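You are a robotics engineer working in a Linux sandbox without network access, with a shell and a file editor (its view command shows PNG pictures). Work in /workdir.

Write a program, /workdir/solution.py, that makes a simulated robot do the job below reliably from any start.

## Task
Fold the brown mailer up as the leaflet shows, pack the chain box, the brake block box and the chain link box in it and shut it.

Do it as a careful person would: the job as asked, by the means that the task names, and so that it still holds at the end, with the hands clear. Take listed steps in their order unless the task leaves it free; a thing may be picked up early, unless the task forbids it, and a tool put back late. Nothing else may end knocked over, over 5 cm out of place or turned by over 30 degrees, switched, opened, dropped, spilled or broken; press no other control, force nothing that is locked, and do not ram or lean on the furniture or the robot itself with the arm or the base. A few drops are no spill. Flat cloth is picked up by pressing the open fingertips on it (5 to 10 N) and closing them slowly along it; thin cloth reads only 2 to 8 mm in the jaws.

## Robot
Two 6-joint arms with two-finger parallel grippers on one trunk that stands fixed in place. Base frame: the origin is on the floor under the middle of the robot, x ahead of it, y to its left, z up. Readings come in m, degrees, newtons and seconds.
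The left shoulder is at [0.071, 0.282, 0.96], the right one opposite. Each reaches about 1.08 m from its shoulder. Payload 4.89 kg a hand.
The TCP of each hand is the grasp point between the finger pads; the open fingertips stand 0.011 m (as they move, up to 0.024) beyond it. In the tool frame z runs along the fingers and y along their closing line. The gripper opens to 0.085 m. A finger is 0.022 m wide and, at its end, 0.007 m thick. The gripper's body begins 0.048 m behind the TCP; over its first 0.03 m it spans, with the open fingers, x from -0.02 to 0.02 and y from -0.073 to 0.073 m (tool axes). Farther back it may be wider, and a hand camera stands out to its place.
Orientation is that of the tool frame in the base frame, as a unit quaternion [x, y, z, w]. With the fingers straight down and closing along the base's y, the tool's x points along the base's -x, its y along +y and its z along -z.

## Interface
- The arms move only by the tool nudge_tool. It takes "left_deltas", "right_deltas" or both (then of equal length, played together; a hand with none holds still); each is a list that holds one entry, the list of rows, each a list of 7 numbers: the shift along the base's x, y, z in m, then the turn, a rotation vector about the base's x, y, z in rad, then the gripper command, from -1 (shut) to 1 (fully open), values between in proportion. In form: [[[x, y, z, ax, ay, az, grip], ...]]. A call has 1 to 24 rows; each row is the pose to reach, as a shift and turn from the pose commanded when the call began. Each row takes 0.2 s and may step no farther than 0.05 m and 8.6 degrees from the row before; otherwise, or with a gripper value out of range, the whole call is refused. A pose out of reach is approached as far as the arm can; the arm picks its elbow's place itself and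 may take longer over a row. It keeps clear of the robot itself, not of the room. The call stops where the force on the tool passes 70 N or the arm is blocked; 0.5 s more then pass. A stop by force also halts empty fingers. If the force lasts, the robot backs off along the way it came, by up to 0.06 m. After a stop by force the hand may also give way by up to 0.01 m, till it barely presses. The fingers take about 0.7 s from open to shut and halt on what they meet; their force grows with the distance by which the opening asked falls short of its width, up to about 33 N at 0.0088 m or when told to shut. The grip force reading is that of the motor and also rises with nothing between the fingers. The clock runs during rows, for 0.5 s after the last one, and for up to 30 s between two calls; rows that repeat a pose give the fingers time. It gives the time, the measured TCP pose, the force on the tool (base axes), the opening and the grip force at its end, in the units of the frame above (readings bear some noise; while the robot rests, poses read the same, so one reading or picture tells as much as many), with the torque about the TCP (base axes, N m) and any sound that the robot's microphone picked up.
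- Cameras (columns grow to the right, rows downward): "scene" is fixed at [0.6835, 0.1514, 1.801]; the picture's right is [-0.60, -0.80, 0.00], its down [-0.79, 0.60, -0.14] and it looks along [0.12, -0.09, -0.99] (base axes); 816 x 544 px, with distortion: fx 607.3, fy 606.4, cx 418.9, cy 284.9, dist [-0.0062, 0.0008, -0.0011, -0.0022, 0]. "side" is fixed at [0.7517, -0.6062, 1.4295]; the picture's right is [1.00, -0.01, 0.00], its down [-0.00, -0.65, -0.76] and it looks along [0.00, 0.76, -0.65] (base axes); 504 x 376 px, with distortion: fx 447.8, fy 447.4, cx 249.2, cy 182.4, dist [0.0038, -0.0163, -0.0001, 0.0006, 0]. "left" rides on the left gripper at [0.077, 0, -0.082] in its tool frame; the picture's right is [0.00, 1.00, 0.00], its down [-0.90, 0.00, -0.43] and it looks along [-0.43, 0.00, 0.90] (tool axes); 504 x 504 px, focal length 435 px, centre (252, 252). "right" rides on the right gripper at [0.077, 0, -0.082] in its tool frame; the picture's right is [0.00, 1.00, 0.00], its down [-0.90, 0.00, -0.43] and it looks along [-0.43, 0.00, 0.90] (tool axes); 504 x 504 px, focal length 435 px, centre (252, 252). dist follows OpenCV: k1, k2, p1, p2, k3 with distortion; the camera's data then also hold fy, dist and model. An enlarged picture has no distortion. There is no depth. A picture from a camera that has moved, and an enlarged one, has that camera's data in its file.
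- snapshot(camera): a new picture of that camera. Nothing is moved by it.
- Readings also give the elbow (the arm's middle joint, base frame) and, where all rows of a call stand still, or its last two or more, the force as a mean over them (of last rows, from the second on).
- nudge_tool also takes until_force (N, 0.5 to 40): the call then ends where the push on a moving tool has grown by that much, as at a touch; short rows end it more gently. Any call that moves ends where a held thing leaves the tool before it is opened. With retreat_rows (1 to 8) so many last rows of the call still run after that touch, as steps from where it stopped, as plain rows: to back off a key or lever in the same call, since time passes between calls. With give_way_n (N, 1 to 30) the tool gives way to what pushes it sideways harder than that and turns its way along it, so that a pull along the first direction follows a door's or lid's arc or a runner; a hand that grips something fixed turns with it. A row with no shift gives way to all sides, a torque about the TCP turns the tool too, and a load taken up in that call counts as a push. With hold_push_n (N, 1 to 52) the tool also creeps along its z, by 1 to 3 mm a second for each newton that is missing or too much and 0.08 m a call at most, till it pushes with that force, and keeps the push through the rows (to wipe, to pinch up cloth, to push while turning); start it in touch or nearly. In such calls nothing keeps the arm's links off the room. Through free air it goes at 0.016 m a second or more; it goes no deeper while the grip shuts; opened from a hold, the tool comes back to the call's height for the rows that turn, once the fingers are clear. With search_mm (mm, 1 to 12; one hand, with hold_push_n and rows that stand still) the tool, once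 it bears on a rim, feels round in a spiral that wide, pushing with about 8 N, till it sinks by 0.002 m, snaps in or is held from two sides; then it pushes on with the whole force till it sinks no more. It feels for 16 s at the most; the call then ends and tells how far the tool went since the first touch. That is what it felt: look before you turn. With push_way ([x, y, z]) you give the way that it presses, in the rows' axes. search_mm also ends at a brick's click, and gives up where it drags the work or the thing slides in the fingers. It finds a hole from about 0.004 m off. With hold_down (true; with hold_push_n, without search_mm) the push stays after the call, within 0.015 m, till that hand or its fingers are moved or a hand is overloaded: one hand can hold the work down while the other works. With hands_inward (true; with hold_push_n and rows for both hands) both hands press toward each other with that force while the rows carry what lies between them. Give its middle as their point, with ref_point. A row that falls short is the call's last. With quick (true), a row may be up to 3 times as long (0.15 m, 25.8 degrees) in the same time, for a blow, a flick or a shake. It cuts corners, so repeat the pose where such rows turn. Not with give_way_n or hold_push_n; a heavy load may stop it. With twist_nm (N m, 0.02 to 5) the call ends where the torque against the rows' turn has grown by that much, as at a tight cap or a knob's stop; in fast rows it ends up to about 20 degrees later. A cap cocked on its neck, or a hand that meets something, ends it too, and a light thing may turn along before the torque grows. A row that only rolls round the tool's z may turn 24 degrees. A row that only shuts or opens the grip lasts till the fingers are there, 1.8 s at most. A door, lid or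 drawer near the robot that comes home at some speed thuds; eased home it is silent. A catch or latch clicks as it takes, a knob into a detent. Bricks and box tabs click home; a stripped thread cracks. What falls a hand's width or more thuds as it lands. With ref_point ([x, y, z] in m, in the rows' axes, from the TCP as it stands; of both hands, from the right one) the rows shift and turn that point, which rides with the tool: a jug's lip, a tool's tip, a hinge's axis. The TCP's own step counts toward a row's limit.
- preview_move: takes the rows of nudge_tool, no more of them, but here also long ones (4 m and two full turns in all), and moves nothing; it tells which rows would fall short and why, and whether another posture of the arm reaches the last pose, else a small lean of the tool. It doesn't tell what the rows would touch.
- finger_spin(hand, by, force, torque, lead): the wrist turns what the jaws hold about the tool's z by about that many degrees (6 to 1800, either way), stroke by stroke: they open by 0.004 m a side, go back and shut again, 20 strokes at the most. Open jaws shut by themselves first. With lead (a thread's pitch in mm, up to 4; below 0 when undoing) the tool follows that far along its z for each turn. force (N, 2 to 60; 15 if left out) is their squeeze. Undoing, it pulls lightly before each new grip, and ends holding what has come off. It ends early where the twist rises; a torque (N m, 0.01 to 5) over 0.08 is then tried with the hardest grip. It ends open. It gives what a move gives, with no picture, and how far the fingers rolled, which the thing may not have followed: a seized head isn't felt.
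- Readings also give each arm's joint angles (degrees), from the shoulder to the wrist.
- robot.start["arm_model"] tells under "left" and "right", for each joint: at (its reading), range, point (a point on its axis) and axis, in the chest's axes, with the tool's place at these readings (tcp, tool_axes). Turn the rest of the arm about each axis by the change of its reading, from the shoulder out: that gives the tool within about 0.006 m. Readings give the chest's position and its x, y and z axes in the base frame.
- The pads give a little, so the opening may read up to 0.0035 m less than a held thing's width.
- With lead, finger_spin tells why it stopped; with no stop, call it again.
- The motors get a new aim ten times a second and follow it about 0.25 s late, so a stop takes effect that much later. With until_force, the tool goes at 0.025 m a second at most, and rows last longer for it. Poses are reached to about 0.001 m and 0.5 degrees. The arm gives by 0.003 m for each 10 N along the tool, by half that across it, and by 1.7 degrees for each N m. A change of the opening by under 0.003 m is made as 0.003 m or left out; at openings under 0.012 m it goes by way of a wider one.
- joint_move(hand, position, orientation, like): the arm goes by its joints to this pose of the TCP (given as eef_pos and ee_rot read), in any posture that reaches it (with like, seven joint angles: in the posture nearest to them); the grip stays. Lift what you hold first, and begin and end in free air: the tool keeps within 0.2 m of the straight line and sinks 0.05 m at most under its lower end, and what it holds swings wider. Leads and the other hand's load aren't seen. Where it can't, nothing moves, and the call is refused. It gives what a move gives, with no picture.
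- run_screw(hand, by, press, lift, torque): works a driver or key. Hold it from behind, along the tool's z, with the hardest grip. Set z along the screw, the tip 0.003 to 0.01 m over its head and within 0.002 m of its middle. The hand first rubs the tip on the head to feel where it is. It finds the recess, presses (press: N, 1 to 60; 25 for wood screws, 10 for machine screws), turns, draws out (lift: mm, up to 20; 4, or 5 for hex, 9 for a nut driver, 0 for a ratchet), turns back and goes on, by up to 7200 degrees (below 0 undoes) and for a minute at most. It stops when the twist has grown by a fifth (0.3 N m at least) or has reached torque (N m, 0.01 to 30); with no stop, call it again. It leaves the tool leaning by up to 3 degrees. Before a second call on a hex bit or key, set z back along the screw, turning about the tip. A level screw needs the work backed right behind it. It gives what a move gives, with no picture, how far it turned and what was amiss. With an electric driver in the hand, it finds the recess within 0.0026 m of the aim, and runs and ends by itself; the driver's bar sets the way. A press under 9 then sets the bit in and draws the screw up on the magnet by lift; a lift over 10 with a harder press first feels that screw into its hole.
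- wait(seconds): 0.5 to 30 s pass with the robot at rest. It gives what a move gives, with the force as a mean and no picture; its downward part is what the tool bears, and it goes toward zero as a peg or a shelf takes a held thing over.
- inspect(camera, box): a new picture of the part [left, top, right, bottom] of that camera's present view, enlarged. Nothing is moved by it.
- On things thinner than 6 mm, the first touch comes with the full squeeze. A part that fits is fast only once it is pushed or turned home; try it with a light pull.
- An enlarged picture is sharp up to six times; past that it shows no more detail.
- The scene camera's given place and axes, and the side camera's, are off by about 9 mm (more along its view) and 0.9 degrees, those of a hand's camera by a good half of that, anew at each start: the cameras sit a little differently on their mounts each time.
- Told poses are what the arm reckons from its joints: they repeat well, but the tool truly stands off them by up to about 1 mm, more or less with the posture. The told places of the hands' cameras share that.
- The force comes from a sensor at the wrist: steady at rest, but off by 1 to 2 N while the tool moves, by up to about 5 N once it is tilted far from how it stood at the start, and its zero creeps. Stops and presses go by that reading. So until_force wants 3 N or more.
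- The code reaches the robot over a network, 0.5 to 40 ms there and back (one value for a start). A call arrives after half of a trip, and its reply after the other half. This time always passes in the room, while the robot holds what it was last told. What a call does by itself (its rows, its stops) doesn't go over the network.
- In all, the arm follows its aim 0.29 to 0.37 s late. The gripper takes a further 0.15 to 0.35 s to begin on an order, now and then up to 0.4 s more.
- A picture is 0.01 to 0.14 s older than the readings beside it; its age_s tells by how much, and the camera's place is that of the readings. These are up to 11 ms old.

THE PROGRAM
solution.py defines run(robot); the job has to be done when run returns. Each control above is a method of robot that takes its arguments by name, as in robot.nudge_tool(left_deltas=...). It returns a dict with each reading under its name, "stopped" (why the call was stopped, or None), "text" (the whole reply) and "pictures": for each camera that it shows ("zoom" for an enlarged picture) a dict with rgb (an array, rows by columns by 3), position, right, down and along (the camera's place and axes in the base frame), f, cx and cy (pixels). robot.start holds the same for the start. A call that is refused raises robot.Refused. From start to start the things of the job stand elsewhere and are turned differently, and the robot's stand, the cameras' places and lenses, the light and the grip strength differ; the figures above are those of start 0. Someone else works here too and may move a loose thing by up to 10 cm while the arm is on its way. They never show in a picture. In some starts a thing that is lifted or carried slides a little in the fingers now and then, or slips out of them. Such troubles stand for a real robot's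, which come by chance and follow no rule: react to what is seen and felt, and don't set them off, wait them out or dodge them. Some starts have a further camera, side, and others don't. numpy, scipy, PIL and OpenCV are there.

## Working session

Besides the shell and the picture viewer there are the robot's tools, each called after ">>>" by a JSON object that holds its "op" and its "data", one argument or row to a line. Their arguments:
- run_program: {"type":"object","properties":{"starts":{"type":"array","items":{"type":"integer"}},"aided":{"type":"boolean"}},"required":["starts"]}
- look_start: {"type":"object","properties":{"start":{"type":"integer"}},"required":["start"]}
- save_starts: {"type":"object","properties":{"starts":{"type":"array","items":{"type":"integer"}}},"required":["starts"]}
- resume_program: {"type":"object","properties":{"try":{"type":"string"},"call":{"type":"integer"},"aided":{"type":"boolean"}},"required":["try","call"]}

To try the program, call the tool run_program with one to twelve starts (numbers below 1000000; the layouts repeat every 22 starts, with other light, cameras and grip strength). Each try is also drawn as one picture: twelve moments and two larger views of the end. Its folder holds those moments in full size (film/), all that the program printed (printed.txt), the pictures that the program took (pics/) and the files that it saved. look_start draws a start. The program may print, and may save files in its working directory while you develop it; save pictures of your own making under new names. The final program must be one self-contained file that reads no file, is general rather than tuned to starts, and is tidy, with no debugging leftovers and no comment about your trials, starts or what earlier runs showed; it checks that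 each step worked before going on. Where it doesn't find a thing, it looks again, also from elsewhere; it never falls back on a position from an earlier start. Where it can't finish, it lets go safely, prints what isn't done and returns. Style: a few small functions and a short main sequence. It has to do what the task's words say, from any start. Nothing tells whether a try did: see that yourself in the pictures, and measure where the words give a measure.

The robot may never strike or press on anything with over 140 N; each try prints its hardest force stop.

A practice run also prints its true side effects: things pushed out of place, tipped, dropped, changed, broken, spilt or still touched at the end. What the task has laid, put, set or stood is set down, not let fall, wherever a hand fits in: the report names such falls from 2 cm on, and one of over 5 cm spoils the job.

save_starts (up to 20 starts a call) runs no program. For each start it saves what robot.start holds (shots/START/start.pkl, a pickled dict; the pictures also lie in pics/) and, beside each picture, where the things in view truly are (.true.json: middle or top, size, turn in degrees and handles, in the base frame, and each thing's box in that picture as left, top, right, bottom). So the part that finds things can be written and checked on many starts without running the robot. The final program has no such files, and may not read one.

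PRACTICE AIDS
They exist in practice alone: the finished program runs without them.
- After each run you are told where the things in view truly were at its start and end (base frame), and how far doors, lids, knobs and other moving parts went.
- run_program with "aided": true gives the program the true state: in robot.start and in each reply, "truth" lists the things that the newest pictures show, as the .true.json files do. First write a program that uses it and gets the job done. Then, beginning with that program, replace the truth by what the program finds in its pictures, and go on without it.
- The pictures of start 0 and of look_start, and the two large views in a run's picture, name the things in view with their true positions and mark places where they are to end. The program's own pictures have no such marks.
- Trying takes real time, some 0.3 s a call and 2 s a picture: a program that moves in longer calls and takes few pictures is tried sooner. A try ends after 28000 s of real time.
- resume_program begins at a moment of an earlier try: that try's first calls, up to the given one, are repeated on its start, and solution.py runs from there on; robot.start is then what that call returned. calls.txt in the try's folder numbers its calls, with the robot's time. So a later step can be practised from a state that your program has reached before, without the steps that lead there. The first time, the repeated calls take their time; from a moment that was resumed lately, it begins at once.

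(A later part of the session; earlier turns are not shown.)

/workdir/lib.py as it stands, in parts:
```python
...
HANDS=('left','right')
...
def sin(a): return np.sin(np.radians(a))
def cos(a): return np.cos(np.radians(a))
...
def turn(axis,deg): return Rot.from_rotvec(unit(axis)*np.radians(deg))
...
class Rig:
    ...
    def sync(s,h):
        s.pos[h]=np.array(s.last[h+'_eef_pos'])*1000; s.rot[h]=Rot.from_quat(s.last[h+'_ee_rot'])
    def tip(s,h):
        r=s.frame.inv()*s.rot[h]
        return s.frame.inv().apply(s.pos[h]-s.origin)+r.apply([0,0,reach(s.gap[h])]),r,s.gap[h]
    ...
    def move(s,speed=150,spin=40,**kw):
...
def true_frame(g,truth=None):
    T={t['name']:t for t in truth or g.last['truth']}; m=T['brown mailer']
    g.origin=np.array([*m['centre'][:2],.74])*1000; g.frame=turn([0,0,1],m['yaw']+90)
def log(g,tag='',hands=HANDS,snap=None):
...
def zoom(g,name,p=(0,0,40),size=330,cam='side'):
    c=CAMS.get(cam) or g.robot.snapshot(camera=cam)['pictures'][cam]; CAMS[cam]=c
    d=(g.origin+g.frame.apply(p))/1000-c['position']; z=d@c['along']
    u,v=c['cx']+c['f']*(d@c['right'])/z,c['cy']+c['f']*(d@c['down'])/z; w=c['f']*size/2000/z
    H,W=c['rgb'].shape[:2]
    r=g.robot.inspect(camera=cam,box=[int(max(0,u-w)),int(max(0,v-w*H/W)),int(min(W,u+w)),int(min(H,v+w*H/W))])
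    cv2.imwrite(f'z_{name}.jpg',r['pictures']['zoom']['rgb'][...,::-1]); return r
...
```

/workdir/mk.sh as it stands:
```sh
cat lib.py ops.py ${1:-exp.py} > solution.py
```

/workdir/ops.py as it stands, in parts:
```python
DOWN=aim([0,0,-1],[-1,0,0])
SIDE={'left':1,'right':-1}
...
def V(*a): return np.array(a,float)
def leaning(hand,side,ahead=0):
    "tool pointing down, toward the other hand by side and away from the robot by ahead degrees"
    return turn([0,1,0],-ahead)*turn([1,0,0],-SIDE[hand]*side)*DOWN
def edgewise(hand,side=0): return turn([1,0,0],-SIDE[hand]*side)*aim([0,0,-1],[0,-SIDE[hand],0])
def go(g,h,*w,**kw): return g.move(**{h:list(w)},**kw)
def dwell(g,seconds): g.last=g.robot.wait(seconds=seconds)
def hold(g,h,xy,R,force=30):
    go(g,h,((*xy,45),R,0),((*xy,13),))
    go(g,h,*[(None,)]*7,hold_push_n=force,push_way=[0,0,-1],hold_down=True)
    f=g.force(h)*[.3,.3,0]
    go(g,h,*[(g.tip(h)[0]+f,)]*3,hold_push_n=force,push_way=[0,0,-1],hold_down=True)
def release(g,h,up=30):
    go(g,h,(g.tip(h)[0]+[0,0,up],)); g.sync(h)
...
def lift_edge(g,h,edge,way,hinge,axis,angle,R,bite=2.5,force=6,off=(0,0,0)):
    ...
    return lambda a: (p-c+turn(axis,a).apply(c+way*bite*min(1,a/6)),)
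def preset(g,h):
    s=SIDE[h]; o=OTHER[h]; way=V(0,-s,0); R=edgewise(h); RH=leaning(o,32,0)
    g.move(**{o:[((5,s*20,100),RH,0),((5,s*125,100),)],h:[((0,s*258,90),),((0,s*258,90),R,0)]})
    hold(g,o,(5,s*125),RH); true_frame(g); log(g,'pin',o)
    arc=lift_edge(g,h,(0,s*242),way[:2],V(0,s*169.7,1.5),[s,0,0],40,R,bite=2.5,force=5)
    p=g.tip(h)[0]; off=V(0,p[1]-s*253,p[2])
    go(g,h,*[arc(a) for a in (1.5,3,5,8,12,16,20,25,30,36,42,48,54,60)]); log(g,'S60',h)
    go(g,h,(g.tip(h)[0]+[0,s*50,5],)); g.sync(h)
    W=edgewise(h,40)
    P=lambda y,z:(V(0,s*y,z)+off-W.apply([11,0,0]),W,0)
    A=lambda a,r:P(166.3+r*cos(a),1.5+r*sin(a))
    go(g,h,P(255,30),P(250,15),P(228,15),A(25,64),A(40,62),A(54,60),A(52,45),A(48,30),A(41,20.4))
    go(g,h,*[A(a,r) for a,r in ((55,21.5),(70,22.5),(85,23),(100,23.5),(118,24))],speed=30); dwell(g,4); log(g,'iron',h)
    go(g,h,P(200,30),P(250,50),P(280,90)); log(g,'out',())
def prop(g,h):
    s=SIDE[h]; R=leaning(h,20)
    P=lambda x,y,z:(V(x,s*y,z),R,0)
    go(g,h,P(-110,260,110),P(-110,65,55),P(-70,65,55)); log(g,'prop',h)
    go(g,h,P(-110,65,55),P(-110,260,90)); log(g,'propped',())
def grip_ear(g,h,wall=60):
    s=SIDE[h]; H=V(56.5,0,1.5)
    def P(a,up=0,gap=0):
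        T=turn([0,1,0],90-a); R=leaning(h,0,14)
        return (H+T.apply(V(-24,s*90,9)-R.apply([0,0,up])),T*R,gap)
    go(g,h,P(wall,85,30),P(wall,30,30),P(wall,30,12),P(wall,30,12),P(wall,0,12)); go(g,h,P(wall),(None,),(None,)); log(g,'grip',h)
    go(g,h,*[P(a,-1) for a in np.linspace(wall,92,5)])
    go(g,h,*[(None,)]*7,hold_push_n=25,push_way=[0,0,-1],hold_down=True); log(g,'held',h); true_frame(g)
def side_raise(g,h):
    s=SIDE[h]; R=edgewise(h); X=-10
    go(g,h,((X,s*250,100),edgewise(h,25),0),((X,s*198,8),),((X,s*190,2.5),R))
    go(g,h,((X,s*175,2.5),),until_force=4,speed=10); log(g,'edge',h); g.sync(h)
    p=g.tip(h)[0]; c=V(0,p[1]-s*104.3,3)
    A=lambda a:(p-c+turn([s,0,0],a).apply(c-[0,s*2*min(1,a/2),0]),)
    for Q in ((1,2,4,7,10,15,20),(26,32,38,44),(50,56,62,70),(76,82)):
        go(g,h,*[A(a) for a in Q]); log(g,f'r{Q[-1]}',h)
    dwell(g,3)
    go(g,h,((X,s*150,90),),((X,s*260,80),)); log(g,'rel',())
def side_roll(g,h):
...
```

```bash
cd /workdir && ./L
```

```text
== /workdir/runs/044_start12
start@258 L(31,90,5) F(-4,1,25) o3.2 R(-9,-90,46) F(1,0,0) o9.4 M=0,0,2y-1t0 bw=91 lbe=88 lfe=92 liw=24 lwt=44 rfe=90 riw=111 rlw=-2 row=90 rwt=69
shut@264 R(-9,-90,46) F(0,-1,1) o9.4
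let go@267 L(9,90,78) F(0,0,-2) o12.2 M=1,0,2y-1t0 fw=82 l=-1 lbe=87 llw=-1 riw=112 rwt=68
over@269 L(-78,0,43) F(0,1,-2) bw=89
push@270 L(-75,-1,43) F(0,0,-2) R(-9,-90,45) F(0,0,1) o9.4
push@271 L(-73,0,43) F(-1,0,-2) R(-9,-90,45) F(1,0,1) o9.4 M=2,0,2y-1t0
push@272 L(-71,0,43) F(-1,1,-1) R(-8,-90,45) F(2,0,1) o9.4 fw=84
push@273 L(-70,0,43) F(-1,0,-1) R(-9,-90,45) F(1,0,1) o9.4 M=2,0,2y-2t0 fw=85
push@274 L(-69,0,43) F(-1,0,-2) R(-9,-90,45) F(1,0,1) o9.4 fw=87
F10@276 L(-69,0,43) F(0,0,-1) R(-8,-90,45) F(-1,-2,10) o9.4 M=2,0,1y-2t0 bw=84
F20@278 L(-69,0,43) F(0,0,-1) R(-8,-90,45) F(-3,-4,20) o9.4 bw=83
   >> ['heard: click, click']
F30@280 L(-69,0,44) F(0,1,-1) R(-8,-89,43) F(-5,-6,29) o9.7 riw=101 rwt=80
open@281 R(-9,-90,29) F(0,0,0) o40.7 M=3,1,1y-2t0 bw=87 fw=88 rlw=-1 rwt=79
```

```bash
cd /workdir
tail -5 runs/044_start12/calls.txt; sed -i 's/s=SIDE\[h\]; R=edgewise(h); X=-10/s=SIDE[h]; R=edgewise(h); X=-20/' ops.py; cat > exp.py <<'E'
def main(g):
    h='right'; s=-1; o='left'
    go(g,h,((-8,-90,46),),(None,None,0),(None,),(None,)); 
    go(g,h,*[(None,)]*5,hold_push_n=15,push_way=[0,0,-1],hold_down=True); log(g,'shut',h)
    go(g,o,((-95,0,55),),((-95,200,100),leaning(o,25)),((-60,260,110),)); log(g,'over',o)
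    side_raise(g,o); side_roll(g,o)
    go(g,o,(None,None,0),(None,),(None,))
    for F in (10,20,30):
        go(g,o,*[(None,)]*6,hold_push_n=F,push_way=[0,0,-1]); log(g,f'F{F}')
    for h in HANDS:
        s=SIDE[h]
        go(g,h,(None,None,20),(None,),(None,)); g.sync(h); log(g,'open',h)
        go(g,h,((-8,s*90,95),),(None,None,0),(None,),(None,),((0,s*88,82),leaning(h,0,8)))
        for F in (10,20,30,45):
            go(g,h,*[(None,)]*6,hold_push_n=F,push_way=[0,0,-1]); log(g,f'F{F}',h)
        g.sync(h); release(g,h,30); log(g,'rel',h)
    zoom(g,'a',(0,0,60),400)
E
sh mk.sh
```

```text
119 277.9 s nudge_tool
120 279.8 s nudge_tool
121 279.8 s snapshot
122 279.9 s inspect
123 281.2 s nudge_tool
```

>>> {"op": "resume_program", "data": {
  "try": "044_start12",
  "call": 123,
  "aided": true
}}

```text
start 12: the program ran to its end; ended at 358 s after 41 calls; force stops 0; side effects: mailer left inner is still touched; picture: runs/045_start12/film.png
truly, at the start (base frame, m): brown mailer middle [0.752, 0.211, 0.741], turned -90.0 degrees; chain box middle [0.687, -0.18, 0.758], turned 104.0 degrees; brown mailer inside top [0.756, 0.211, 0.743], turned -90.0 degrees; brake block box middle [0.772, -0.157, 0.758], turned 99.0 degrees; chain link box middle [0.857, -0.148, 0.757], turned 106.0 degrees; brown mailer left front ear middle [0.661, 0.326, 0.741], turned to -0.0 degrees (shut 90.0, open 0.0); brown mailer front wall middle [0.66, 0.211, 0.741], turned to 0.0 degrees (shut 90.0, open 0.0); brown mailer left outer wall middle [0.752, 0.341, 0.741], turned to -0.0 degrees (shut 90.0, open 0.0); brown mailer left wall top middle [0.752, 0.381, 0.741], turned to 0.0 degrees (shut 90.0, open 0.0); order board middle [0.773, -0.162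, 0.744], turned 102.0 degrees; brown mailer left inner wall middle [0.752, 0.42, 0.741], turned to 0.0 degrees (shut 90.0, open 0.0); brown mailer right front ear middle [0.661, 0.096, 0.741], turned to -0.0 degrees (shut 90.0, open 0.0); brown mailer left back ear middle [0.844, 0.327, 0.741], turned to 0.0 degrees (shut 90.0, open 0.0); brown mailer back wall middle [0.846, 0.212, 0.741], turned to -0.0 degrees (shut 90.0, open 0.0); brown mailer right outer wall middle [0.753, 0.081, 0.741], turned to -0.0 degrees (shut 90.0, open 0.0); brown mailer right inner wall middle [0.753, 0.002, 0.741], turned to 0.0 degrees (shut 90.0, open 0.0)
truly, at the end (base frame, m): brown mailer middle [0.668, 0.216, 0.741], turned -91.0 degrees; chain box middle [0.687, -0.18, 0.758], turned 104.0 degrees; brown mailer inside top [0.672, 0.216, 0.743], turned -91.0 degrees; brake block box middle [0.772, -0.157, 0.758], turned 99.0 degrees; chain link box middle [0.857, -0.148, 0.757], turned 106.0 degrees; brown mailer right wall top middle [0.666, 0.125, 0.814], turned to 93.2 degrees (shut 90.0, open 0.0); brown mailer left inner wall middle [0.669, 0.316, 0.818], turned to 44.7 degrees (shut 90.0, open 0.0); brown mailer left wall top middle [0.67, 0.351, 0.803], turned to 62.8 degrees (shut 90.0, open 0.0); brown mailer right inner wall middle [0.666, 0.129, 0.778], turned to 86.2 degrees (shut 90.0, open 0.0); brown mailer right outer wall middle [0.666, 0.122, 0.778], turned to 89.6 degrees (shut 90.0, open 0.0); brown mailer left lid wing middle [0.733, 0.324, 0.869], turned to -1.2 degrees (shut 90.0, open 0.0); brown mailer right lid wing middle [0.729, 0.106, 0.869], turned to -1.4 degrees (shut 90.0, open 0.0); brown mailer right front ear middle [0.634, 0.126, 0.777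], turned to 89.5 degrees (shut 90.0, open 0.0); brown mailer left back ear middle [0.702, 0.306, 0.778], turned to 88.5 degrees (shut 90.0, open 0.0); brown mailer left front ear middle [0.637, 0.306, 0.777], turned to 89.4 degrees (shut 90.0, open 0.0); brown mailer left outer wall middle [0.669, 0.331, 0.771], turned to 53.2 degrees (shut 90.0, open 0.0)
truly, parts that move: brown mailer left front ear turns from 90 (shut) to 0 (open) degrees: -0 at the start, -0 to 91.9 on the way, 89.4 at the end; brown mailer front wall turns from 90 (shut) to 0 (open) degrees: 0 at the start, 0 to 88 on the way, 88 at the end; brown mailer left outer wall turns from 90 (shut) to 0 (open) degrees: -0 at the start, -0 to 90.2 on the way, 53.2 at the end; brown mailer left wall top turns from 90 (shut) to 0 (open) degrees: 0 at the start, 0 to 99.2 on the way, 62.8 at the end; brown mailer left inner wall turns from 90 (shut) to 0 (open) degrees: 0 at the start, 0 to 70 on the way, 44.7 at the end; brown mailer right front ear turns from 90 (shut) to 0 (open) degrees: -0 at the start, -0 to 90 on the way, 89.5 at the end; brown mailer left back ear turns from 90 (shut) to 0 (open) degrees: 0 at the start, 0 to 89.8 on the way, 88.5 at the end; brown mailer back wall turns from 90 (shut) to 0 (open) degrees: -0 at the start, -0 to 91.1 on the way, 87.3 at the end
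```

```bash
cd /workdir && ./L; ./M
```

```text
== /workdir/runs/045_start12
start@282 L(-72,-2,43) F(0,0,-1) R(-10,-91,29) F(0,0,0) o40.7 M=0,0,1y-2t0 bw=87 fw=88 l=-1 lbe=87 lfe=92 rfe=90 riw=101 rlw=-1 row=90 rwt=79
shut@286 R(-8,-90,46) F(-4,-1,15) o9.7 M=-1,0,1y-1t0 riw=102
over@289 L(-60,260,110) F(1,0,0) liw=23 lwt=44
edge@297 L(-21,181,2) F(0,1,-1) liw=30 low=1 lwt=64
r20@299 L(-21,175,26) F(-1,4,-1) M=-1,0,2y-1t0 liw=24 low=20 lwt=61
r44@300 L(-20,157,53) F(1,3,0) M=-1,0,1y-1t0 low=45 lwt=48
r70@302 L(-20,128,70) F(0,2,3) llw=-1 low=72 lwt=45
r82@303 L(-20,112,74) F(0,2,2) lbe=89 low=85
rel@309 low=45
a@313 L(-11,115,65) F(1,1,0) o57.6 lbe=88 liw=25 low=77 lwt=55
b@315 L(-11,76,77) F(2,2,0) o58.0 M=-1,0,2y-1t0 lbe=89 low=87 lwt=46
c@316 L(-7,71,49) F(-1,0,0) o50.0 M=-1,0,1y-1t0 liw=41 low=89 lwt=84
g35@318 L(-7,78,46) F(0,-1,0) o35.6 liw=45 lwt=94
g22@319 L(-8,84,45) F(-1,-2,-1) o21.2 lbe=90 lfe=91 liw=59 low=90 lwt=99
g14@321 L(-7,87,45) F(0,-7,-1) o19.1 M=-1,1,1y-1t0 lbe=89 lfe=89 liw=65 low=89 lwt=98
g10@322 L(-7,88,45) F(0,-9,-2) o18.7 M=-1,2,2y-1t0 liw=67 lwt=96
g6@323 L(-7,88,45) F(0,-9,-2) o18.4 liw=68 lwt=95
F10@326 L(-7,88,45) F(-3,-7,11) o18.4 R(-8,-88,45) F(-2,3,16) o9.7 M=-1,2,1y-1t0 liw=69
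F20@328 L(-7,88,45) F(-5,-7,20) o18.4 R(-8,-88,45) F(0,4,15) o9.7 lwt=94
F30@330 L(-7,88,45) F(-8,-7,29) o18.4 R(-8,-88,45) F(0,5,15) o9.7
open@333 L(-7,87,34) F(-1,-10,5) o22.3 liw=70
F10@338 L(0,92,77) F(-2,1,10) M=-1,3,1y-1t0 lbe=87 liw=48 low=54 lwt=68
F20@340 L(0,92,77) F(-5,1,21) lbe=88 liw=49 lwt=67
F30@342 L(0,92,77) F(-6,1,30) liw=50 lwt=66
F45@344 L(0,91,76) F(-9,1,45) lbe=89 liw=53 lwt=63
rel@345 L(0,91,86) F(-1,0,-1) M=-1,3,2y-1t0 lbe=88 liw=45
open@347 R(-8,-91,36) F(-1,0,1) o19.4 M=-2,2,1y-1t0 rwt=78
F10@352 R(0,-88,78) F(-2,-1,10) liw=44 low=53
F20@354 R(0,-87,77) F(-4,-2,19) riw=98 rwt=82
F30@356 R(-1,-87,76) F(-5,-3,30) M=-1,2,1y-1t0 lwt=62 riw=88 rwt=93
F45@357 R(-1,-86,76) F(-8,-6,45) riw=86 rwt=94
rel@358 R(0,-88,82) F(0,0,1) liw=45 lwt=63 rwt=93
```

```bash
cd /workdir && sed -n 125,150p runs/045_start12/calls.txt | tr '\n' ';'; cat > exp.py <<'E'
def main(g):
    h='left'; s=1; X=-8
    def P(z,gap,lean=0):
        R=leaning(h,lean,10)
        return (V(X,s*95.5,z)-R.apply([0,s*gap/2,0]),R,gap)
    zoom(g,'a',(0,80,20),120)
    for z,G,l in ((45,40,4),(35,40,8),(28,38,10),(22,36,10),(18,36,10),(18,30,8),(18,24,6),(18,18,4),(18,12,1),(18,8,0)):
        go(g,h,P(z,G,l),(None,),speed=40); log(g,f'g{G}')
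    zoom(g,'b',(0,80,20),120)
E
sh mk.sh
```

```text
125 284.7 s nudge_tool;126 286.4 s nudge_tool;127 289.3 s nudge_tool;128 294.9 s nudge_tool;129 296.9 s nudge_tool;130 299.0 s nudge_tool;131 300.5 s nudge_tool;132 302.0 s nudge_tool;133 303.1 s nudge_tool;134 306.7 s wait;135 308.7 s nudge_tool;136 313.4 s nudge_tool;137 314.6 s nudge_tool;138 316.5 s nudge_tool;139 317.8 s nudge_tool;140 318.9 s nudge_tool;141 320.8 s nudge_tool;142 321.9 s nudge_tool;143 323.0 s nudge_tool;144 323.0 s snapshot;145 323.1 s inspect;146 324.4 s nudge_tool;147 326.3 s nudge_tool;148 328.2 s nudge_tool;149 330.1 s nudge_tool;150 333.0 s nudge_tool;
```

>>> {"op": "resume_program", "data": {
  "try": "045_start12",
  "call": 139,
  "aided": true
}}

```text
start 12: the program ran to its end; ended at 333 s after 14 calls; force stops 0; side effects: mailer right side is still touched; mailer right inner is still touched; mailer left side is still touched; mailer left inner is still touched; picture: runs/046_start12/film.png
truly, at the start (base frame, m): brown mailer middle [0.752, 0.211, 0.741], turned -90.0 degrees; chain box middle [0.687, -0.18, 0.758], turned 104.0 degrees; brown mailer inside top [0.756, 0.211, 0.743], turned -90.0 degrees; brake block box middle [0.772, -0.157, 0.758], turned 99.0 degrees; chain link box middle [0.857, -0.148, 0.757], turned 106.0 degrees; brown mailer left front ear middle [0.661, 0.326, 0.741], turned to -0.0 degrees (shut 90.0, open 0.0); brown mailer front wall middle [0.66, 0.211, 0.741], turned to 0.0 degrees (shut 90.0, open 0.0); brown mailer left outer wall middle [0.752, 0.341, 0.741], turned to -0.0 degrees (shut 90.0, open 0.0); brown mailer left wall top middle [0.752, 0.381, 0.741], turned to 0.0 degrees (shut 90.0, open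 0.0); order board middle [0.773, -0.162, 0.744], turned 102.0 degrees; brown mailer left inner wall middle [0.752, 0.42, 0.741], turned to 0.0 degrees (shut 90.0, open 0.0); brown mailer right front ear middle [0.661, 0.096, 0.741], turned to -0.0 degrees (shut 90.0, open 0.0); brown mailer left back ear middle [0.844, 0.327, 0.741], turned to 0.0 degrees (shut 90.0, open 0.0); brown mailer back wall middle [0.846, 0.212, 0.741], turned to -0.0 degrees (shut 90.0, open 0.0); brown mailer right outer wall middle [0.753, 0.081, 0.741], turned to -0.0 degrees (shut 90.0, open 0.0); brown mailer right inner wall middle [0.753, 0.002, 0.741], turned to 0.0 degrees (shut 90.0, open 0.0)
truly, at the end (base frame, m): brown mailer middle [0.669, 0.216, 0.741], turned -92.0 degrees; chain box middle [0.687, -0.18, 0.758], turned 104.0 degrees; brown mailer inside top [0.673, 0.216, 0.743], turned -92.0 degrees; brake block box middle [0.772, -0.157, 0.758], turned 99.0 degrees; chain link box middle [0.857, -0.148, 0.757], turned 106.0 degrees; brown mailer right wall top middle [0.666, 0.126, 0.815], turned to 78.6 degrees (shut 90.0, open 0.0); brown mailer left inner wall middle [0.671, 0.297, 0.781], turned to 93.5 degrees (shut 90.0, open 0.0); brown mailer left outer wall middle [0.671, 0.31, 0.778], turned to 89.3 degrees (shut 90.0, open 0.0); brown mailer right inner wall middle [0.666, 0.129, 0.78], turned to 101.6 degrees (shut 90.0, open 0.0); brown mailer right outer wall middle [0.666, 0.122, 0.778], turned to 89.7 degrees (shut 90.0, open 0.0); brown mailer left wall top middle [0.671, 0.307, 0.815], turned to 77.3 degrees (shut 90.0, open 0.0); brown mailer right front ear middle [0.634, 0.127, 0.777], turned to 89.5 degrees (shut 90.0, open 0.0); brown mailer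 left back ear middle [0.704, 0.305, 0.778], turned to 89.4 degrees (shut 90.0, open 0.0); brown mailer right back ear middle [0.699, 0.125, 0.778], turned to 89.5 degrees (shut 90.0, open 0.0); brown mailer front wall middle [0.611, 0.217, 0.778], turned to 88.0 degrees (shut 90.0, open 0.0); brown mailer right lid wing middle [0.73, 0.105, 0.869], turned to -1.4 degrees (shut 90.0, open 0.0)
truly, parts that move: brown mailer left front ear turns from 90 (shut) to 0 (open) degrees: -0 at the start, -0 to 91.9 on the way, 89.4 at the end; brown mailer front wall turns from 90 (shut) to 0 (open) degrees: 0 at the start, 0 to 88 on the way, 88 at the end; brown mailer left outer wall turns from 90 (shut) to 0 (open) degrees: -0 at the start, -0 to 89.3 on the way, 89.3 at the end; brown mailer left wall top turns from 90 (shut) to 0 (open) degrees: 0 at the start, 0 to 98.2 on the way, 77.3 at the end; brown mailer left inner wall turns from 90 (shut) to 0 (open) degrees: 0 at the start, 0 to 93.5 on the way, 93.5 at the end; brown mailer right front ear turns from 90 (shut) to 0 (open) degrees: -0 at the start, -0 to 89.8 on the way, 89.5 at the end; brown mailer left back ear turns from 90 (shut) to 0 (open) degrees: 0 at the start, 0 to 89.4 on the way, 89.4 at the end; brown mailer back wall turns from 90 (shut) to 0 (open) degrees: -0 at the start, -0 to 87.3 on the way, 87.3 at the end
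```

```bash
cd /workdir && ./L; ./M
```

```text
== /workdir/runs/046_start12
start@319 L(-5,78,46) F(0,0,0) o35.6 R(-8,-90,45) F(-1,-1,14) o9.7 M=0,0,1y-1t0 fw=88 lbe=89 lfe=92 liw=45 low=89 lwt=94 rbe=90 rfe=90 riw=102 row=90 rwt=79
g40@320 L(-8,76,46) F(1,-1,-1) o40.7 R(-8,-90,45) F(-2,-1,14) o9.7 lfe=89 liw=41 low=88 lwt=92
g40@321 L(-8,76,38) F(0,-1,0) o40.7 R(-8,-90,45) F(-1,-1,13) o9.7 low=89 lwt=98
g38@322 L(-9,77,32) F(0,0,0) o38.2 R(-8,-90,45) F(-1,-1,14) o9.7 liw=48
g36@324 L(-9,78,25) F(0,-1,0) o35.3 R(-8,-90,45) F(-1,-2,15) o9.7 liw=54
g36@325 L(-9,78,21) F(0,-1,0) o35.3 R(-8,-90,45) F(-1,-1,14) o9.7 liw=55
g30@327 L(-8,81,20) F(-1,0,-2) o28.8 R(-8,-90,45) F(-1,-1,14) o9.7 M=0,0,2y-1t0 liw=62
g24@328 L(-8,83,20) F(-2,-5,-2) o26.3 R(-8,-89,45) F(-1,1,14) o9.7 M=0,1,2y-1t0 liw=64
g18@330 L(-7,84,21) F(-1,-6,0) o24.5 R(-8,-89,45) F(-1,2,14) o9.7 M=1,1,1y-1t0 liw=74 lwt=91
g12@332 L(-7,87,22) F(-2,-7,5) o20.5 R(-8,-88,45) F(-1,4,15) o9.7 M=1,2,1y-2t0 liw=88 lwt=81
g8@333 L(-7,88,22) F(-2,-12,5) o18.4 R(-8,-88,45) F(0,4,15) o9.7 liw=93 lwt=77
```

View /workdir/tmp/m.jpg

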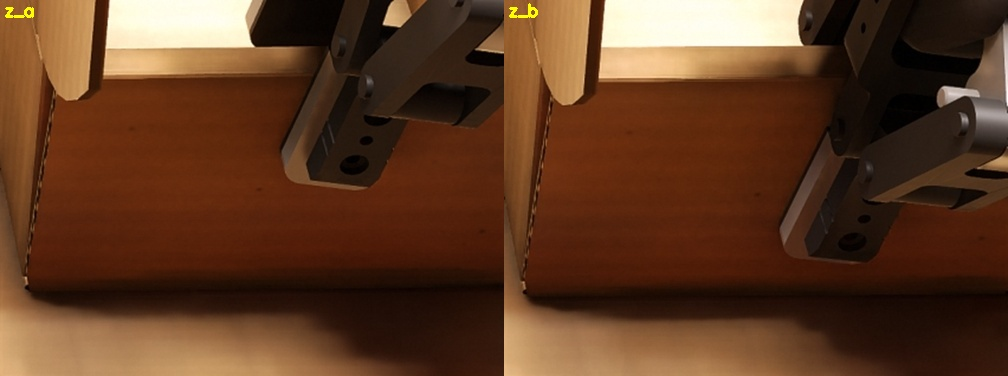

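```bash
cd /workdir
grep -n "" runs/037_start12/log.txt | tail -28; grep -l "riw" runs/0[012]*/log.txt | tr '\n' ' '
```

```text
6:Q40@30 L(216,60,104) F(3,2,-1) bw=33 l=10
7:Q90@34 L(69,60,175) F(3,1,2) bw=85 l=9
8:Q136@36 L(-69,60,144) F(16,-1,11) M=-2,-2,2y-2t0 bw=131 l=6 tf=1
9:rel@41 L(193,220,129) F(2,1,1) R(-27,1,10) F(-1,-1,31) M=-2,-2,1y-2t0 bw=59
10:hold@52 R(29,-16,5) F(1,1,30) M=0,0,1y-2t0 l=1
11:under@54 L(-135,45,-18) F(-2,1,-3)
12:141@68 L(-27,45,39) F(-5,-2,3) bw=58 fw=138 lfe=-6 rfe=-6
13:rel@71 fw=82 lfe=-1 rfe=-1
14:ear2@79 L(-38,46,19) F(4,1,2) fw=74 lfe=166
15:ear3@82 lfe=92
16:ear2@90 L(39,46,18) F(1,1,0) bw=51 lbe=160
17:ear3@92 lbe=88
18:ear2@112 R(-38,-46,19) F(0,1,-1) rfe=163
19:ear3@114 rfe=92
20:ear2@122 R(38,-46,19) F(-1,0,0) bw=52 rbe=161
21:ear3@124 rbe=89
22:pin@134 L(6,-125,4) F(0,-1,28) bw=54 l=0
23:edge@140 R(0,-255,0) F(0,-6,0) M=1,0,2y-2t0
24:S60@144 R(0,-218,64) F(-3,-5,6) M=1,1,2y-2t0 riw=51 rwt=10
25:iron@155 R(1,-166,16) F(0,-3,0) riw=43 rwt=81
26:out@157 riw=23 rwt=44
27:pin@172 R(5,123,3) F(1,1,29) M=0,0,2y-2t0 bw=53
28:edge@179 L(0,255,0) F(-1,5,0)
29:S60@183 L(0,218,64) F(-2,5,5) liw=52 lwt=10
30:iron@194 L(0,166,17) F(1,3,1) liw=44 lwt=82
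31:out@196 liw=24 lwt=44
32:   >> ['right hand out of reach, approached as far as the arm can: row 8 (row 8: joint 3 at its end (1 is at the shoulder); short by 0.007 m and 2.0 degrees)']
33:STUCK out of reach@200 L(3,293,83) F(1,0,0) R(61,-83,102) F(0,0,-1) o30.2 M=0,0,1y-2t0
runs/015_start12/log.txt runs/016_start12/log.txt runs/017_start12/log.txt runs/018_start12/log.txt runs/019_start12/log.txt runs/022_start12/log.txt runs/023_start12/log.txt runs/024_start12/log.txt runs/025_start12/log.txt runs/026_start12/log.txt runs/027_start12/log.txt runs/028_start12/log.txt runs/029_start12/log.txt 
```

```bash
cd /workdir && awk '$2>118 && $2<130' runs/037_start12/calls.txt | tr '\n' ';'; cat >> ops.py <<'E'
def bend(g,h,top=160):
    s=SIDE[h]; way=V(0,-s,0); R=edgewise(h)
    go(g,h,((0,s*258,70),),((0,s*258,60),R,0))
    arc=lift_edge(g,h,(0,s*242),way[:2],V(0,s*171,1.5),[s,0,0],40,R,bite=2.5,force=5)
    p=g.tip(h)[0]; off=V(0,p[1]-s*253,p[2])
    go(g,h,*[arc(a) for a in (1.5,3,5,8,12,16,20,25,30,36,42,48,54,60,68,76)]); log(g,'S76',h)
    A=lambda a,r:(off+V(0,s*(184+r*cos(a)+1.5*sin(a)),2.5+r*sin(a)-1.5*cos(a)),)
    go(g,h,A(86,62),A(95,54),*[A(a,52) for a in np.linspace(105,top,6)],speed=60); log(g,'over',h); dwell(g,8); log(g,'over',h)
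    go(g,h,A(130,52),A(100,52),A(70,55),A(60,100)); log(g,'out',())
E
cat > exp.py <<'E'
def main(g):
    go(g,'left',*[(None,)]*3,hold_push_n=30,push_way=[0,0,-1],hold_down=True)
    bend(g,'right')
    release(g,'left',110); g.move(left=((0,200,130),),right=[((0,-200,130),),((0,-10,130),leaning('right',20))])
    hold(g,'right',(0,-8),leaning('right',20)); true_frame(g)
    bend(g,'left')
    release(g,'right',110)
    g.move(right=[((-60,-200,130),leaning('right',20))],left=[((20,200,130),DOWN)]); grip_ear(g,'left',55); prop(g,'right')
    zoom(g,'a',(0,0,40),500)
E
sh mk.sh
```

```text
47 119.8 s nudge_tool;48 121.8 s wait;49 124.1 s nudge_tool;50 125.2 s nudge_tool;51 129.4 s nudge_tool;
```

>>> {"op": "resume_program", "data": {
  "try": "037_start12",
  "call": 49,
  "aided": true
}}

```text
start 12: the program ran to its end; ended at 214 s after 35 calls; force stops 0; side effects: mailer is still touched; mailer lid is still touched; mailer left dust is still touched; mailer left back ear is still touched; mailer left side is still touched; picture: runs/047_start12/film.png
truly, at the start (base frame, m): brown mailer middle [0.752, 0.211, 0.741], turned -90.0 degrees; chain box middle [0.687, -0.18, 0.758], turned 104.0 degrees; brown mailer inside top [0.756, 0.211, 0.743], turned -90.0 degrees; brake block box middle [0.772, -0.157, 0.758], turned 99.0 degrees; chain link box middle [0.857, -0.148, 0.757], turned 106.0 degrees; brown mailer left front ear middle [0.661, 0.326, 0.741], turned to -0.0 degrees (shut 90.0, open 0.0); brown mailer front wall middle [0.66, 0.211, 0.741], turned to 0.0 degrees (shut 90.0, open 0.0); brown mailer left outer wall middle [0.752, 0.341, 0.741], turned to -0.0 degrees (shut 90.0, open 0.0); brown mailer left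 wall top middle [0.752, 0.381, 0.741], turned to 0.0 degrees (shut 90.0, open 0.0); order board middle [0.773, -0.162, 0.744], turned 102.0 degrees; brown mailer left inner wall middle [0.752, 0.42, 0.741], turned to 0.0 degrees (shut 90.0, open 0.0); brown mailer right front ear middle [0.661, 0.096, 0.741], turned to -0.0 degrees (shut 90.0, open 0.0); brown mailer left back ear middle [0.844, 0.327, 0.741], turned to 0.0 degrees (shut 90.0, open 0.0); brown mailer back wall middle [0.846, 0.212, 0.741], turned to -0.0 degrees (shut 90.0, open 0.0); brown mailer right outer wall middle [0.753, 0.081, 0.741], turned to -0.0 degrees (shut 90.0, open 0.0); brown mailer right inner wall middle [0.753, 0.002, 0.741], turned to 0.0 degrees (shut 90.0, open 0.0)
truly, at the end (base frame, m): brown mailer middle [0.663, 0.213, 0.742], turned -92.0 degrees; chain box middle [0.687, -0.18, 0.758], turned 104.0 degrees; brown mailer inside top [0.667, 0.213, 0.743], turned -92.0 degrees; brake block box middle [0.772, -0.157, 0.758], turned 99.0 degrees; chain link box middle [0.857, -0.148, 0.757], turned 106.0 degrees; brown mailer left back ear middle [0.696, 0.303, 0.776], turned to 89.4 degrees (shut 90.0, open 0.0); brown mailer left outer wall middle [0.667, 0.343, 0.741], turned to 0.0 degrees (shut 90.0, open 0.0); brown mailer left front ear middle [0.63, 0.303, 0.78], turned to 92.0 degrees (shut 90.0, open 0.0); brown mailer left inner wall middle [0.668, 0.386, 0.778], turned to 89.1 degrees (shut 90.0, open 0.0); brown mailer left wall top middle [0.668, 0.383, 0.742], turned to 1.4 degrees (shut 90.0, open 0.0); brown mailer back wall middle [0.718, 0.212, 0.778], turned to 92.4 degrees (shut 90.0, open 0.0); brown mailer left lid wing middle [0.722, 0.321, 0.869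], turned to -0.6 degrees (shut 90.0, open 0.0); brown mailer front wall middle [0.602, 0.215, 0.777], turned to 82.2 degrees (shut 90.0, open 0.0); brown mailer lid middle [0.718, 0.212, 0.869], turned to -3.8 degrees (shut 90.0, open 0.0); brown mailer right inner wall middle [0.659, 0.041, 0.778], turned to 88.8 degrees (shut 90.0, open 0.0); brown mailer right back ear middle [0.691, 0.122, 0.776], turned to 88.8 degrees (shut 90.0, open 0.0)
truly, parts that move: brown mailer left front ear turns from 90 (shut) to 0 (open) degrees: -0 at the start, -6.3 to 165.6 on the way, 92 at the end; brown mailer front wall turns from 90 (shut) to 0 (open) degrees: 0 at the start, -4 to 138.2 on the way, 82.2 at the end; brown mailer left outer wall turns from 90 (shut) to 0 (open) degrees: -0 at the start, -0 to 0.3 on the way, 0 at the end; brown mailer left wall top turns from 90 (shut) to 0 (open) degrees: 0 at the start, 0 to 9.2 on the way, 1.4 at the end; brown mailer left inner wall turns from 90 (shut) to 0 (open) degrees: 0 at the start, 0 to 150.4 on the way, 89.1 at the end; brown mailer right front ear turns from 90 (shut) to 0 (open) degrees: -0 at the start, -6.3 to 163.2 on the way, 92.2 at the end; brown mailer left back ear turns from 90 (shut) to 0 (open) degrees: 0 at the start, 0 to 160.4 on the way, 89.4 at the end; brown mailer back wall turns from 90 (shut) to 0 (open) degrees: -0 at the start, -0.8 to 130.7 on the way, 92.4 at the end
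```

```bash
cd /workdir && ./L; ./M
```

```text
== /workdir/runs/047_start12
start@125 L(1,9,3) F(-1,-1,30) R(30,-186,41) F(-1,1,-2) M=0,0,1y-2t0 bw=52 fw=74 lbe=88 lfe=92 rbe=89 rfe=92
edge@136 R(0,-255,0) F(-2,-6,1)
S76@140 R(1,-200,71) F(-1,-2,6) riw=69 rwt=8
over@142 R(0,-136,23) F(-1,-1,1) riw=148 rwt=11
over@151 R(0,-136,22) F(-1,-1,1) riw=150 rwt=9
out@153 riw=89 rwt=1
edge@175 L(0,255,1) F(-1,5,1)
S76@179 L(0,201,71) F(-3,4,6) liw=68 lwt=8
over@181 L(0,135,23) F(0,1,0) liw=150 lwt=9
over@190 L(0,136,23) F(0,0,1)
out@191 liw=89 lwt=1
grip@202 L(42,88,23) F(1,0,2) o2.9 M=-1,-2,2y-2t0 lbe=90
held@207 L(32,88,6) F(-7,1,24) o2.9 M=0,-3,2y-2t0 bw=92 l=-4 lbe=89 llw=-1
prop@211 R(-70,-65,55) F(-1,0,-1) M=0,0,1y-2t0 fw=88
propped@214 fw=82
```

```bash
cd /workdir && tail -1 runs/047_start12/calls.txt; cat > exp.py <<'E'
def side_raise(g,h):
    s=SIDE[h]; X=-15
    def P(a,gap=0,up=0):
        R=leaning(h,10-a*.6,8)
        return (V(X,s*(93.3+80*cos(a)),1.5+80*sin(a))-turn([1,0,0],-s*(10-a*.6)).apply([0,0,-45-up]),R,gap)
    go(g,h,((X,s*190,100),leaning(h,10,8),40),P(0,40)); go(g,h,P(0),(None,),(None,)); log(g,'pinch',h)
    for Q in ((5,10,20),(30,40),(50,)):
        go(g,h,*[P(a) for a in Q],speed=60); log(g,f'r{Q[-1]}',h)
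    dwell(g,3)
    go(g,h,P(40),P(30)); go(g,h,P(30,30),(None,),P(30,30,50)); log(g,'rel',h)
def side_roll(g,h):
    s=SIDE[h]; X=-8
    def P(y,z,lean=45,gap=58):
        R=leaning(h,lean,10)
        return (V(X,s*y,z)-R.apply([0,s*gap/2,0]),R,gap)
    go(g,h,P(260,120,20),P(240,30,50,70),P(200,13,50,70),P(155,13,50,70)); log(g,'a',h); zoom(g,'a',(0,s*100,60),400)
    go(g,h,P(135,35,50,70)); log(g,'a',h)
    go(g,h,P(115,50,48,65),P(96,56)); log(g,'b',h); zoom(g,'b',(0,s*80,60),330)
    go(g,h,P(96,56,30),P(96,53,15,56),P(96,50,0,50)); log(g,'c',h)
    for G in (35,22,14,10,6):
        go(g,h,P(95.5 if G>10 else 90+G/2,46,0,G),(None,),speed=40); log(g,f'g{G}',h)
    zoom(g,h+'3',(0,s*80,60),330)
def main(g):
    go(g,'left',*[(None,)]*3,hold_push_n=25,push_way=[0,0,-1],hold_down=True)
    side_raise(g,'right'); side_roll(g,'right')
E
sh mk.sh
```

```text
84 213.8 s inspect
```

>>> {"op": "resume_program", "data": {
  "try": "047_start12",
  "call": 82,
  "aided": true
}}

```text
start 12: the program ran to its end; ended at 246 s after 23 calls; force stops 0; side effects: mailer is still touched; mailer left back ear is still touched; mailer right side is still touched; mailer right inner is still touched; mailer left side is still touched; picture: runs/048_start12/film.png
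truly, at the start (base frame, m): brown mailer middle [0.752, 0.211, 0.741], turned -90.0 degrees; chain box middle [0.687, -0.18, 0.758], turned 104.0 degrees; brown mailer inside top [0.756, 0.211, 0.743], turned -90.0 degrees; brake block box middle [0.772, -0.157, 0.758], turned 99.0 degrees; chain link box middle [0.857, -0.148, 0.757], turned 106.0 degrees; brown mailer left front ear middle [0.661, 0.326, 0.741], turned to -0.0 degrees (shut 90.0, open 0.0); brown mailer front wall middle [0.66, 0.211, 0.741], turned to 0.0 degrees (shut 90.0, open 0.0); brown mailer left outer wall middle [0.752, 0.341, 0.741], turned to -0.0 degrees (shut 90.0, open 0.0); brown mailer left wall top middle [0.752, 0.381, 0.741], turned to 0.0 degrees (shut 90.0, open 0.0); order board middle [0.773, -0.162, 0.744], turned 102.0 degrees; brown mailer left inner wall middle [0.752, 0.42, 0.741], turned to 0.0 degrees (shut 90.0, open 0.0); brown mailer right front ear middle [0.661, 0.096, 0.741], turned to -0.0 degrees (shut 90.0, open 0.0); brown mailer left back ear middle [0.844, 0.327, 0.741], turned to 0.0 degrees (shut 90.0, open 0.0); brown mailer back wall middle [0.846, 0.212, 0.741], turned to -0.0 degrees (shut 90.0, open 0.0); brown mailer right outer wall middle [0.753, 0.081, 0.741], turned to -0.0 degrees (shut 90.0, open 0.0); brown mailer right inner wall middle [0.753, 0.002, 0.741], turned to 0.0 degrees (shut 90.0, open 0.0)
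truly, at the end (base frame, m): brown mailer middle [0.666, 0.213, 0.741], turned -91.0 degrees; chain box middle [0.687, -0.18, 0.758], turned 104.0 degrees; brown mailer inside top [0.67, 0.213, 0.743], turned -91.0 degrees; brake block box middle [0.772, -0.157, 0.758], turned 99.0 degrees; chain link box middle [0.857, -0.148, 0.757], turned 106.0 degrees; brown mailer left back ear middle [0.698, 0.303, 0.776], turned to 88.6 degrees (shut 90.0, open 0.0); brown mailer right wall top middle [0.664, 0.123, 0.817], turned to 50.9 degrees (shut 90.0, open 0.0); brown mailer right inner wall middle [0.664, 0.128, 0.783], turned to 124.0 degrees (shut 90.0, open 0.0); brown mailer right outer wall middle [0.664, 0.12, 0.778], turned to 90.4 degrees (shut 90.0, open 0.0); brown mailer right front ear middle [0.628, 0.124, 0.78], turned to 90.0 degrees (shut 90.0, open 0.0); brown mailer left outer wall middle [0.668, 0.343, 0.741], turned to -0.0 degrees (shut 90.0, open 0.0); brown mailer right back ear middle [0.694, 0.122, 0.776], turned to 90.1 degrees (shut 90.0, open 0.0); brown mailer left front ear middle [0.632, 0.303, 0.78], turned to 91.9 degrees (shut 90.0, open 0.0); brown mailer left inner wall middle [0.669, 0.386, 0.778], turned to 89.1 degrees (shut 90.0, open 0.0); brown mailer right lid wing middle [0.72, 0.102, 0.869], turned to -1.9 degrees (shut 90.0, open 0.0); brown mailer back wall middle [0.721, 0.212, 0.778], turned to 91.2 degrees (shut 90.0, open 0.0)
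truly, parts that move: brown mailer left front ear turns from 90 (shut) to 0 (open) degrees: -0 at the start, -0 to 92 on the way, 91.9 at the end; brown mailer front wall turns from 90 (shut) to 0 (open) degrees: 0 at the start, 0 to 88.4 on the way, 82.2 at the end; brown mailer left outer wall turns from 90 (shut) to 0 (open) degrees: -0 at the start, -0 to 1.3 on the way, -0 at the end; brown mailer left wall top turns from 90 (shut) to 0 (open) degrees: 0 at the start, 0 to 9.2 on the way, 1.4 at the end; brown mailer left inner wall turns from 90 (shut) to 0 (open) degrees: 0 at the start, 0 to 150.4 on the way, 89.1 at the end; brown mailer right front ear turns from 90 (shut) to 0 (open) degrees: -0 at the start, -0 to 99.4 on the way, 90 at the end; brown mailer left back ear turns from 90 (shut) to 0 (open) degrees: 0 at the start, 0 to 89.8 on the way, 88.6 at the end; brown mailer back wall turns from 90 (shut) to 0 (open) degrees: -0 at the start, -0 to 92.4 on the way, 91.2 at the end
```

```bash
cd /workdir && ./L; ./M
```

```text
== /workdir/runs/048_start12
start@215 L(32,91,6) F(-7,1,24) o2.9 R(-111,-260,90) F(-1,0,0) M=0,0,2y-2t0 bw=92 fw=82 l=-4 lbe=89 lfe=92 liw=89 llw=-1 lwt=1 rbe=89 riw=89
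pinch@219 R(-15,-180,46) F(0,0,0) o3.2 rfe=92 riw=80
r20@221 R(-15,-167,73) F(-1,-1,-1) o3.2 M=0,0,3y-2t1 low=1 riw=75 row=17
r40@222 R(-16,-144,96) F(-1,-2,0) o3.6 M=0,0,2y-2t0 low=0 riw=66 row=38
r50@224 R(-15,-130,105) F(-2,-2,0) o4.0 riw=62 row=48
rel@230 R(-15,-149,136) F(0,0,1) o29.9 M=1,0,2y-2t0 riw=72
a@233 R(-13,-134,43) F(-1,-4,5) o72.7 M=1,0,1y-2t0 rfe=99 riw=117 row=40 rwt=4
a@234 R(-13,-113,61) F(-1,-1,-2) o70.9 M=1,0,2y-2t0 rfe=92 riw=110 row=41 rwt=3
b@235 R(-11,-78,77) F(-1,-8,-1) o60.5 M=1,0,4y-2t1 low=1 riw=90 rlw=-3 row=81 rwt=-3
c@237 R(-8,-70,50) F(0,0,2) o48.2 M=1,1,1y-2t0 low=0 rbe=90 riw=121 row=90 rwt=4
g35@238 R(-8,-77,46) F(0,1,1) o35.6 bw=91 rbe=91 riw=133 rwt=6
g22@240 R(-8,-82,46) F(1,6,0) o24.5 M=1,0,1y-1t0 rbe=90 rfe=90 riw=135 rwt=16
g14@242 R(-8,-86,46) F(2,8,1) o18.0 M=2,0,1y-1t0 riw=130 rlw=-2 rwt=31
g10@244 R(-8,-88,46) F(1,6,1) o14.0 rbe=91 riw=127 rwt=43
g6@246 R(-8,-89,46) F(1,4,1) o11.2 rbe=90 riw=124 rwt=51
```

View /workdir/tmp/m.jpg

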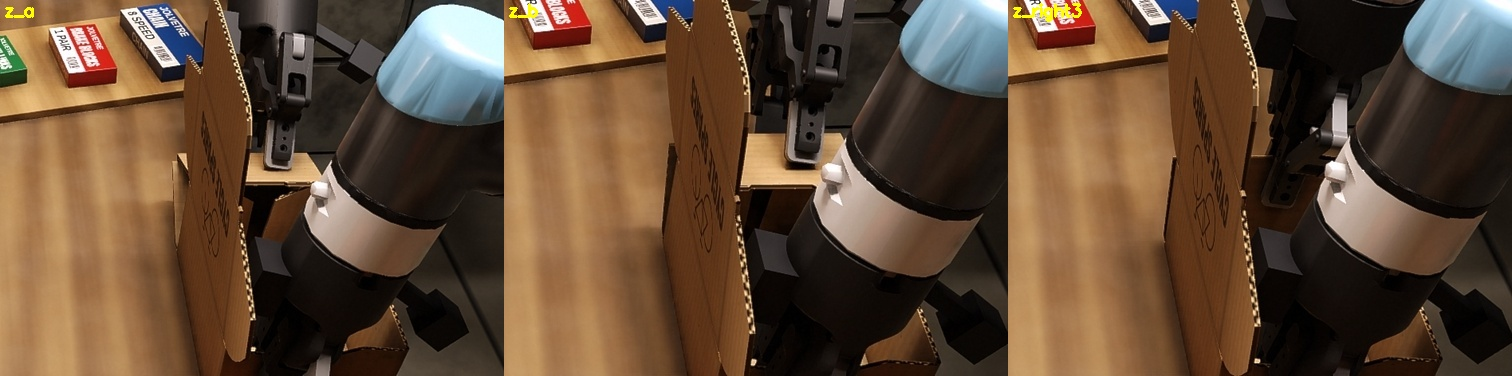

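```bash
cd /workdir
tail -3 runs/048_start12/calls.txt; python3 - <<'E'
s=open('/workdir/ops.py').read(); e=open('/workdir/exp.py').read()
a=s.index('def side_raise'); b=s.index('def bend')
new=e[:e.index('def main')]
new=new.replace("""    go(g,h,P(260,120,20),P(240,30,50,70),P(200,13,50,70),P(155,13,50,70)); log(g,'a',h); zoom(g,'a',(0,s*100,60),400)
    go(g,h,P(135,35,50,70)); log(g,'a',h)
    go(g,h,P(115,50,48,65),P(96,56)); log(g,'b',h); zoom(g,'b',(0,s*80,60),330)
""","""    go(g,h,P(240,120,20),P(225,35,55,70),P(160,28,55,70)); log(g,'a',h)
    go(g,h,P(140,45,55,70)); log(g,'a',h)
    go(g,h,P(118,57,52,66),P(96,58)); log(g,'b',h)
""").replace("    zoom(g,h+'3',(0,s*80,60),330)\n","")
s=s[:a]+new+s[b:]
a=s.index('def preset'); b=s.index('def prop')
open('/workdir/old_preset.py','w').write(s[a:b])
open('/workdir/ops.py','w').write(s[:a]+s[b:])
E
cat > exp.py <<'E'
def main(g):
    h='right'; s=-1
    go(g,'left',*[(None,)]*3,hold_push_n=25,push_way=[0,0,-1],hold_down=True)
    go(g,h,((-8,-90,50),None,16),(None,),(None,None,0),(None,),(None,)); log(g,'shut',h)
    for F in (10,20,30,40,50):
        go(g,h,*[(None,)]*6,hold_push_n=F,push_way=[0,0,-1]); log(g,f'F{F}',h)
        if 'click' in g.last['text']: break
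    g.sync(h); go(g,h,(None,None,30),(None,),(None,)); log(g,'open',h)
E
sh mk.sh
```

```text
103 243.9 s nudge_tool
104 246.1 s nudge_tool
105 246.1 s inspect
```

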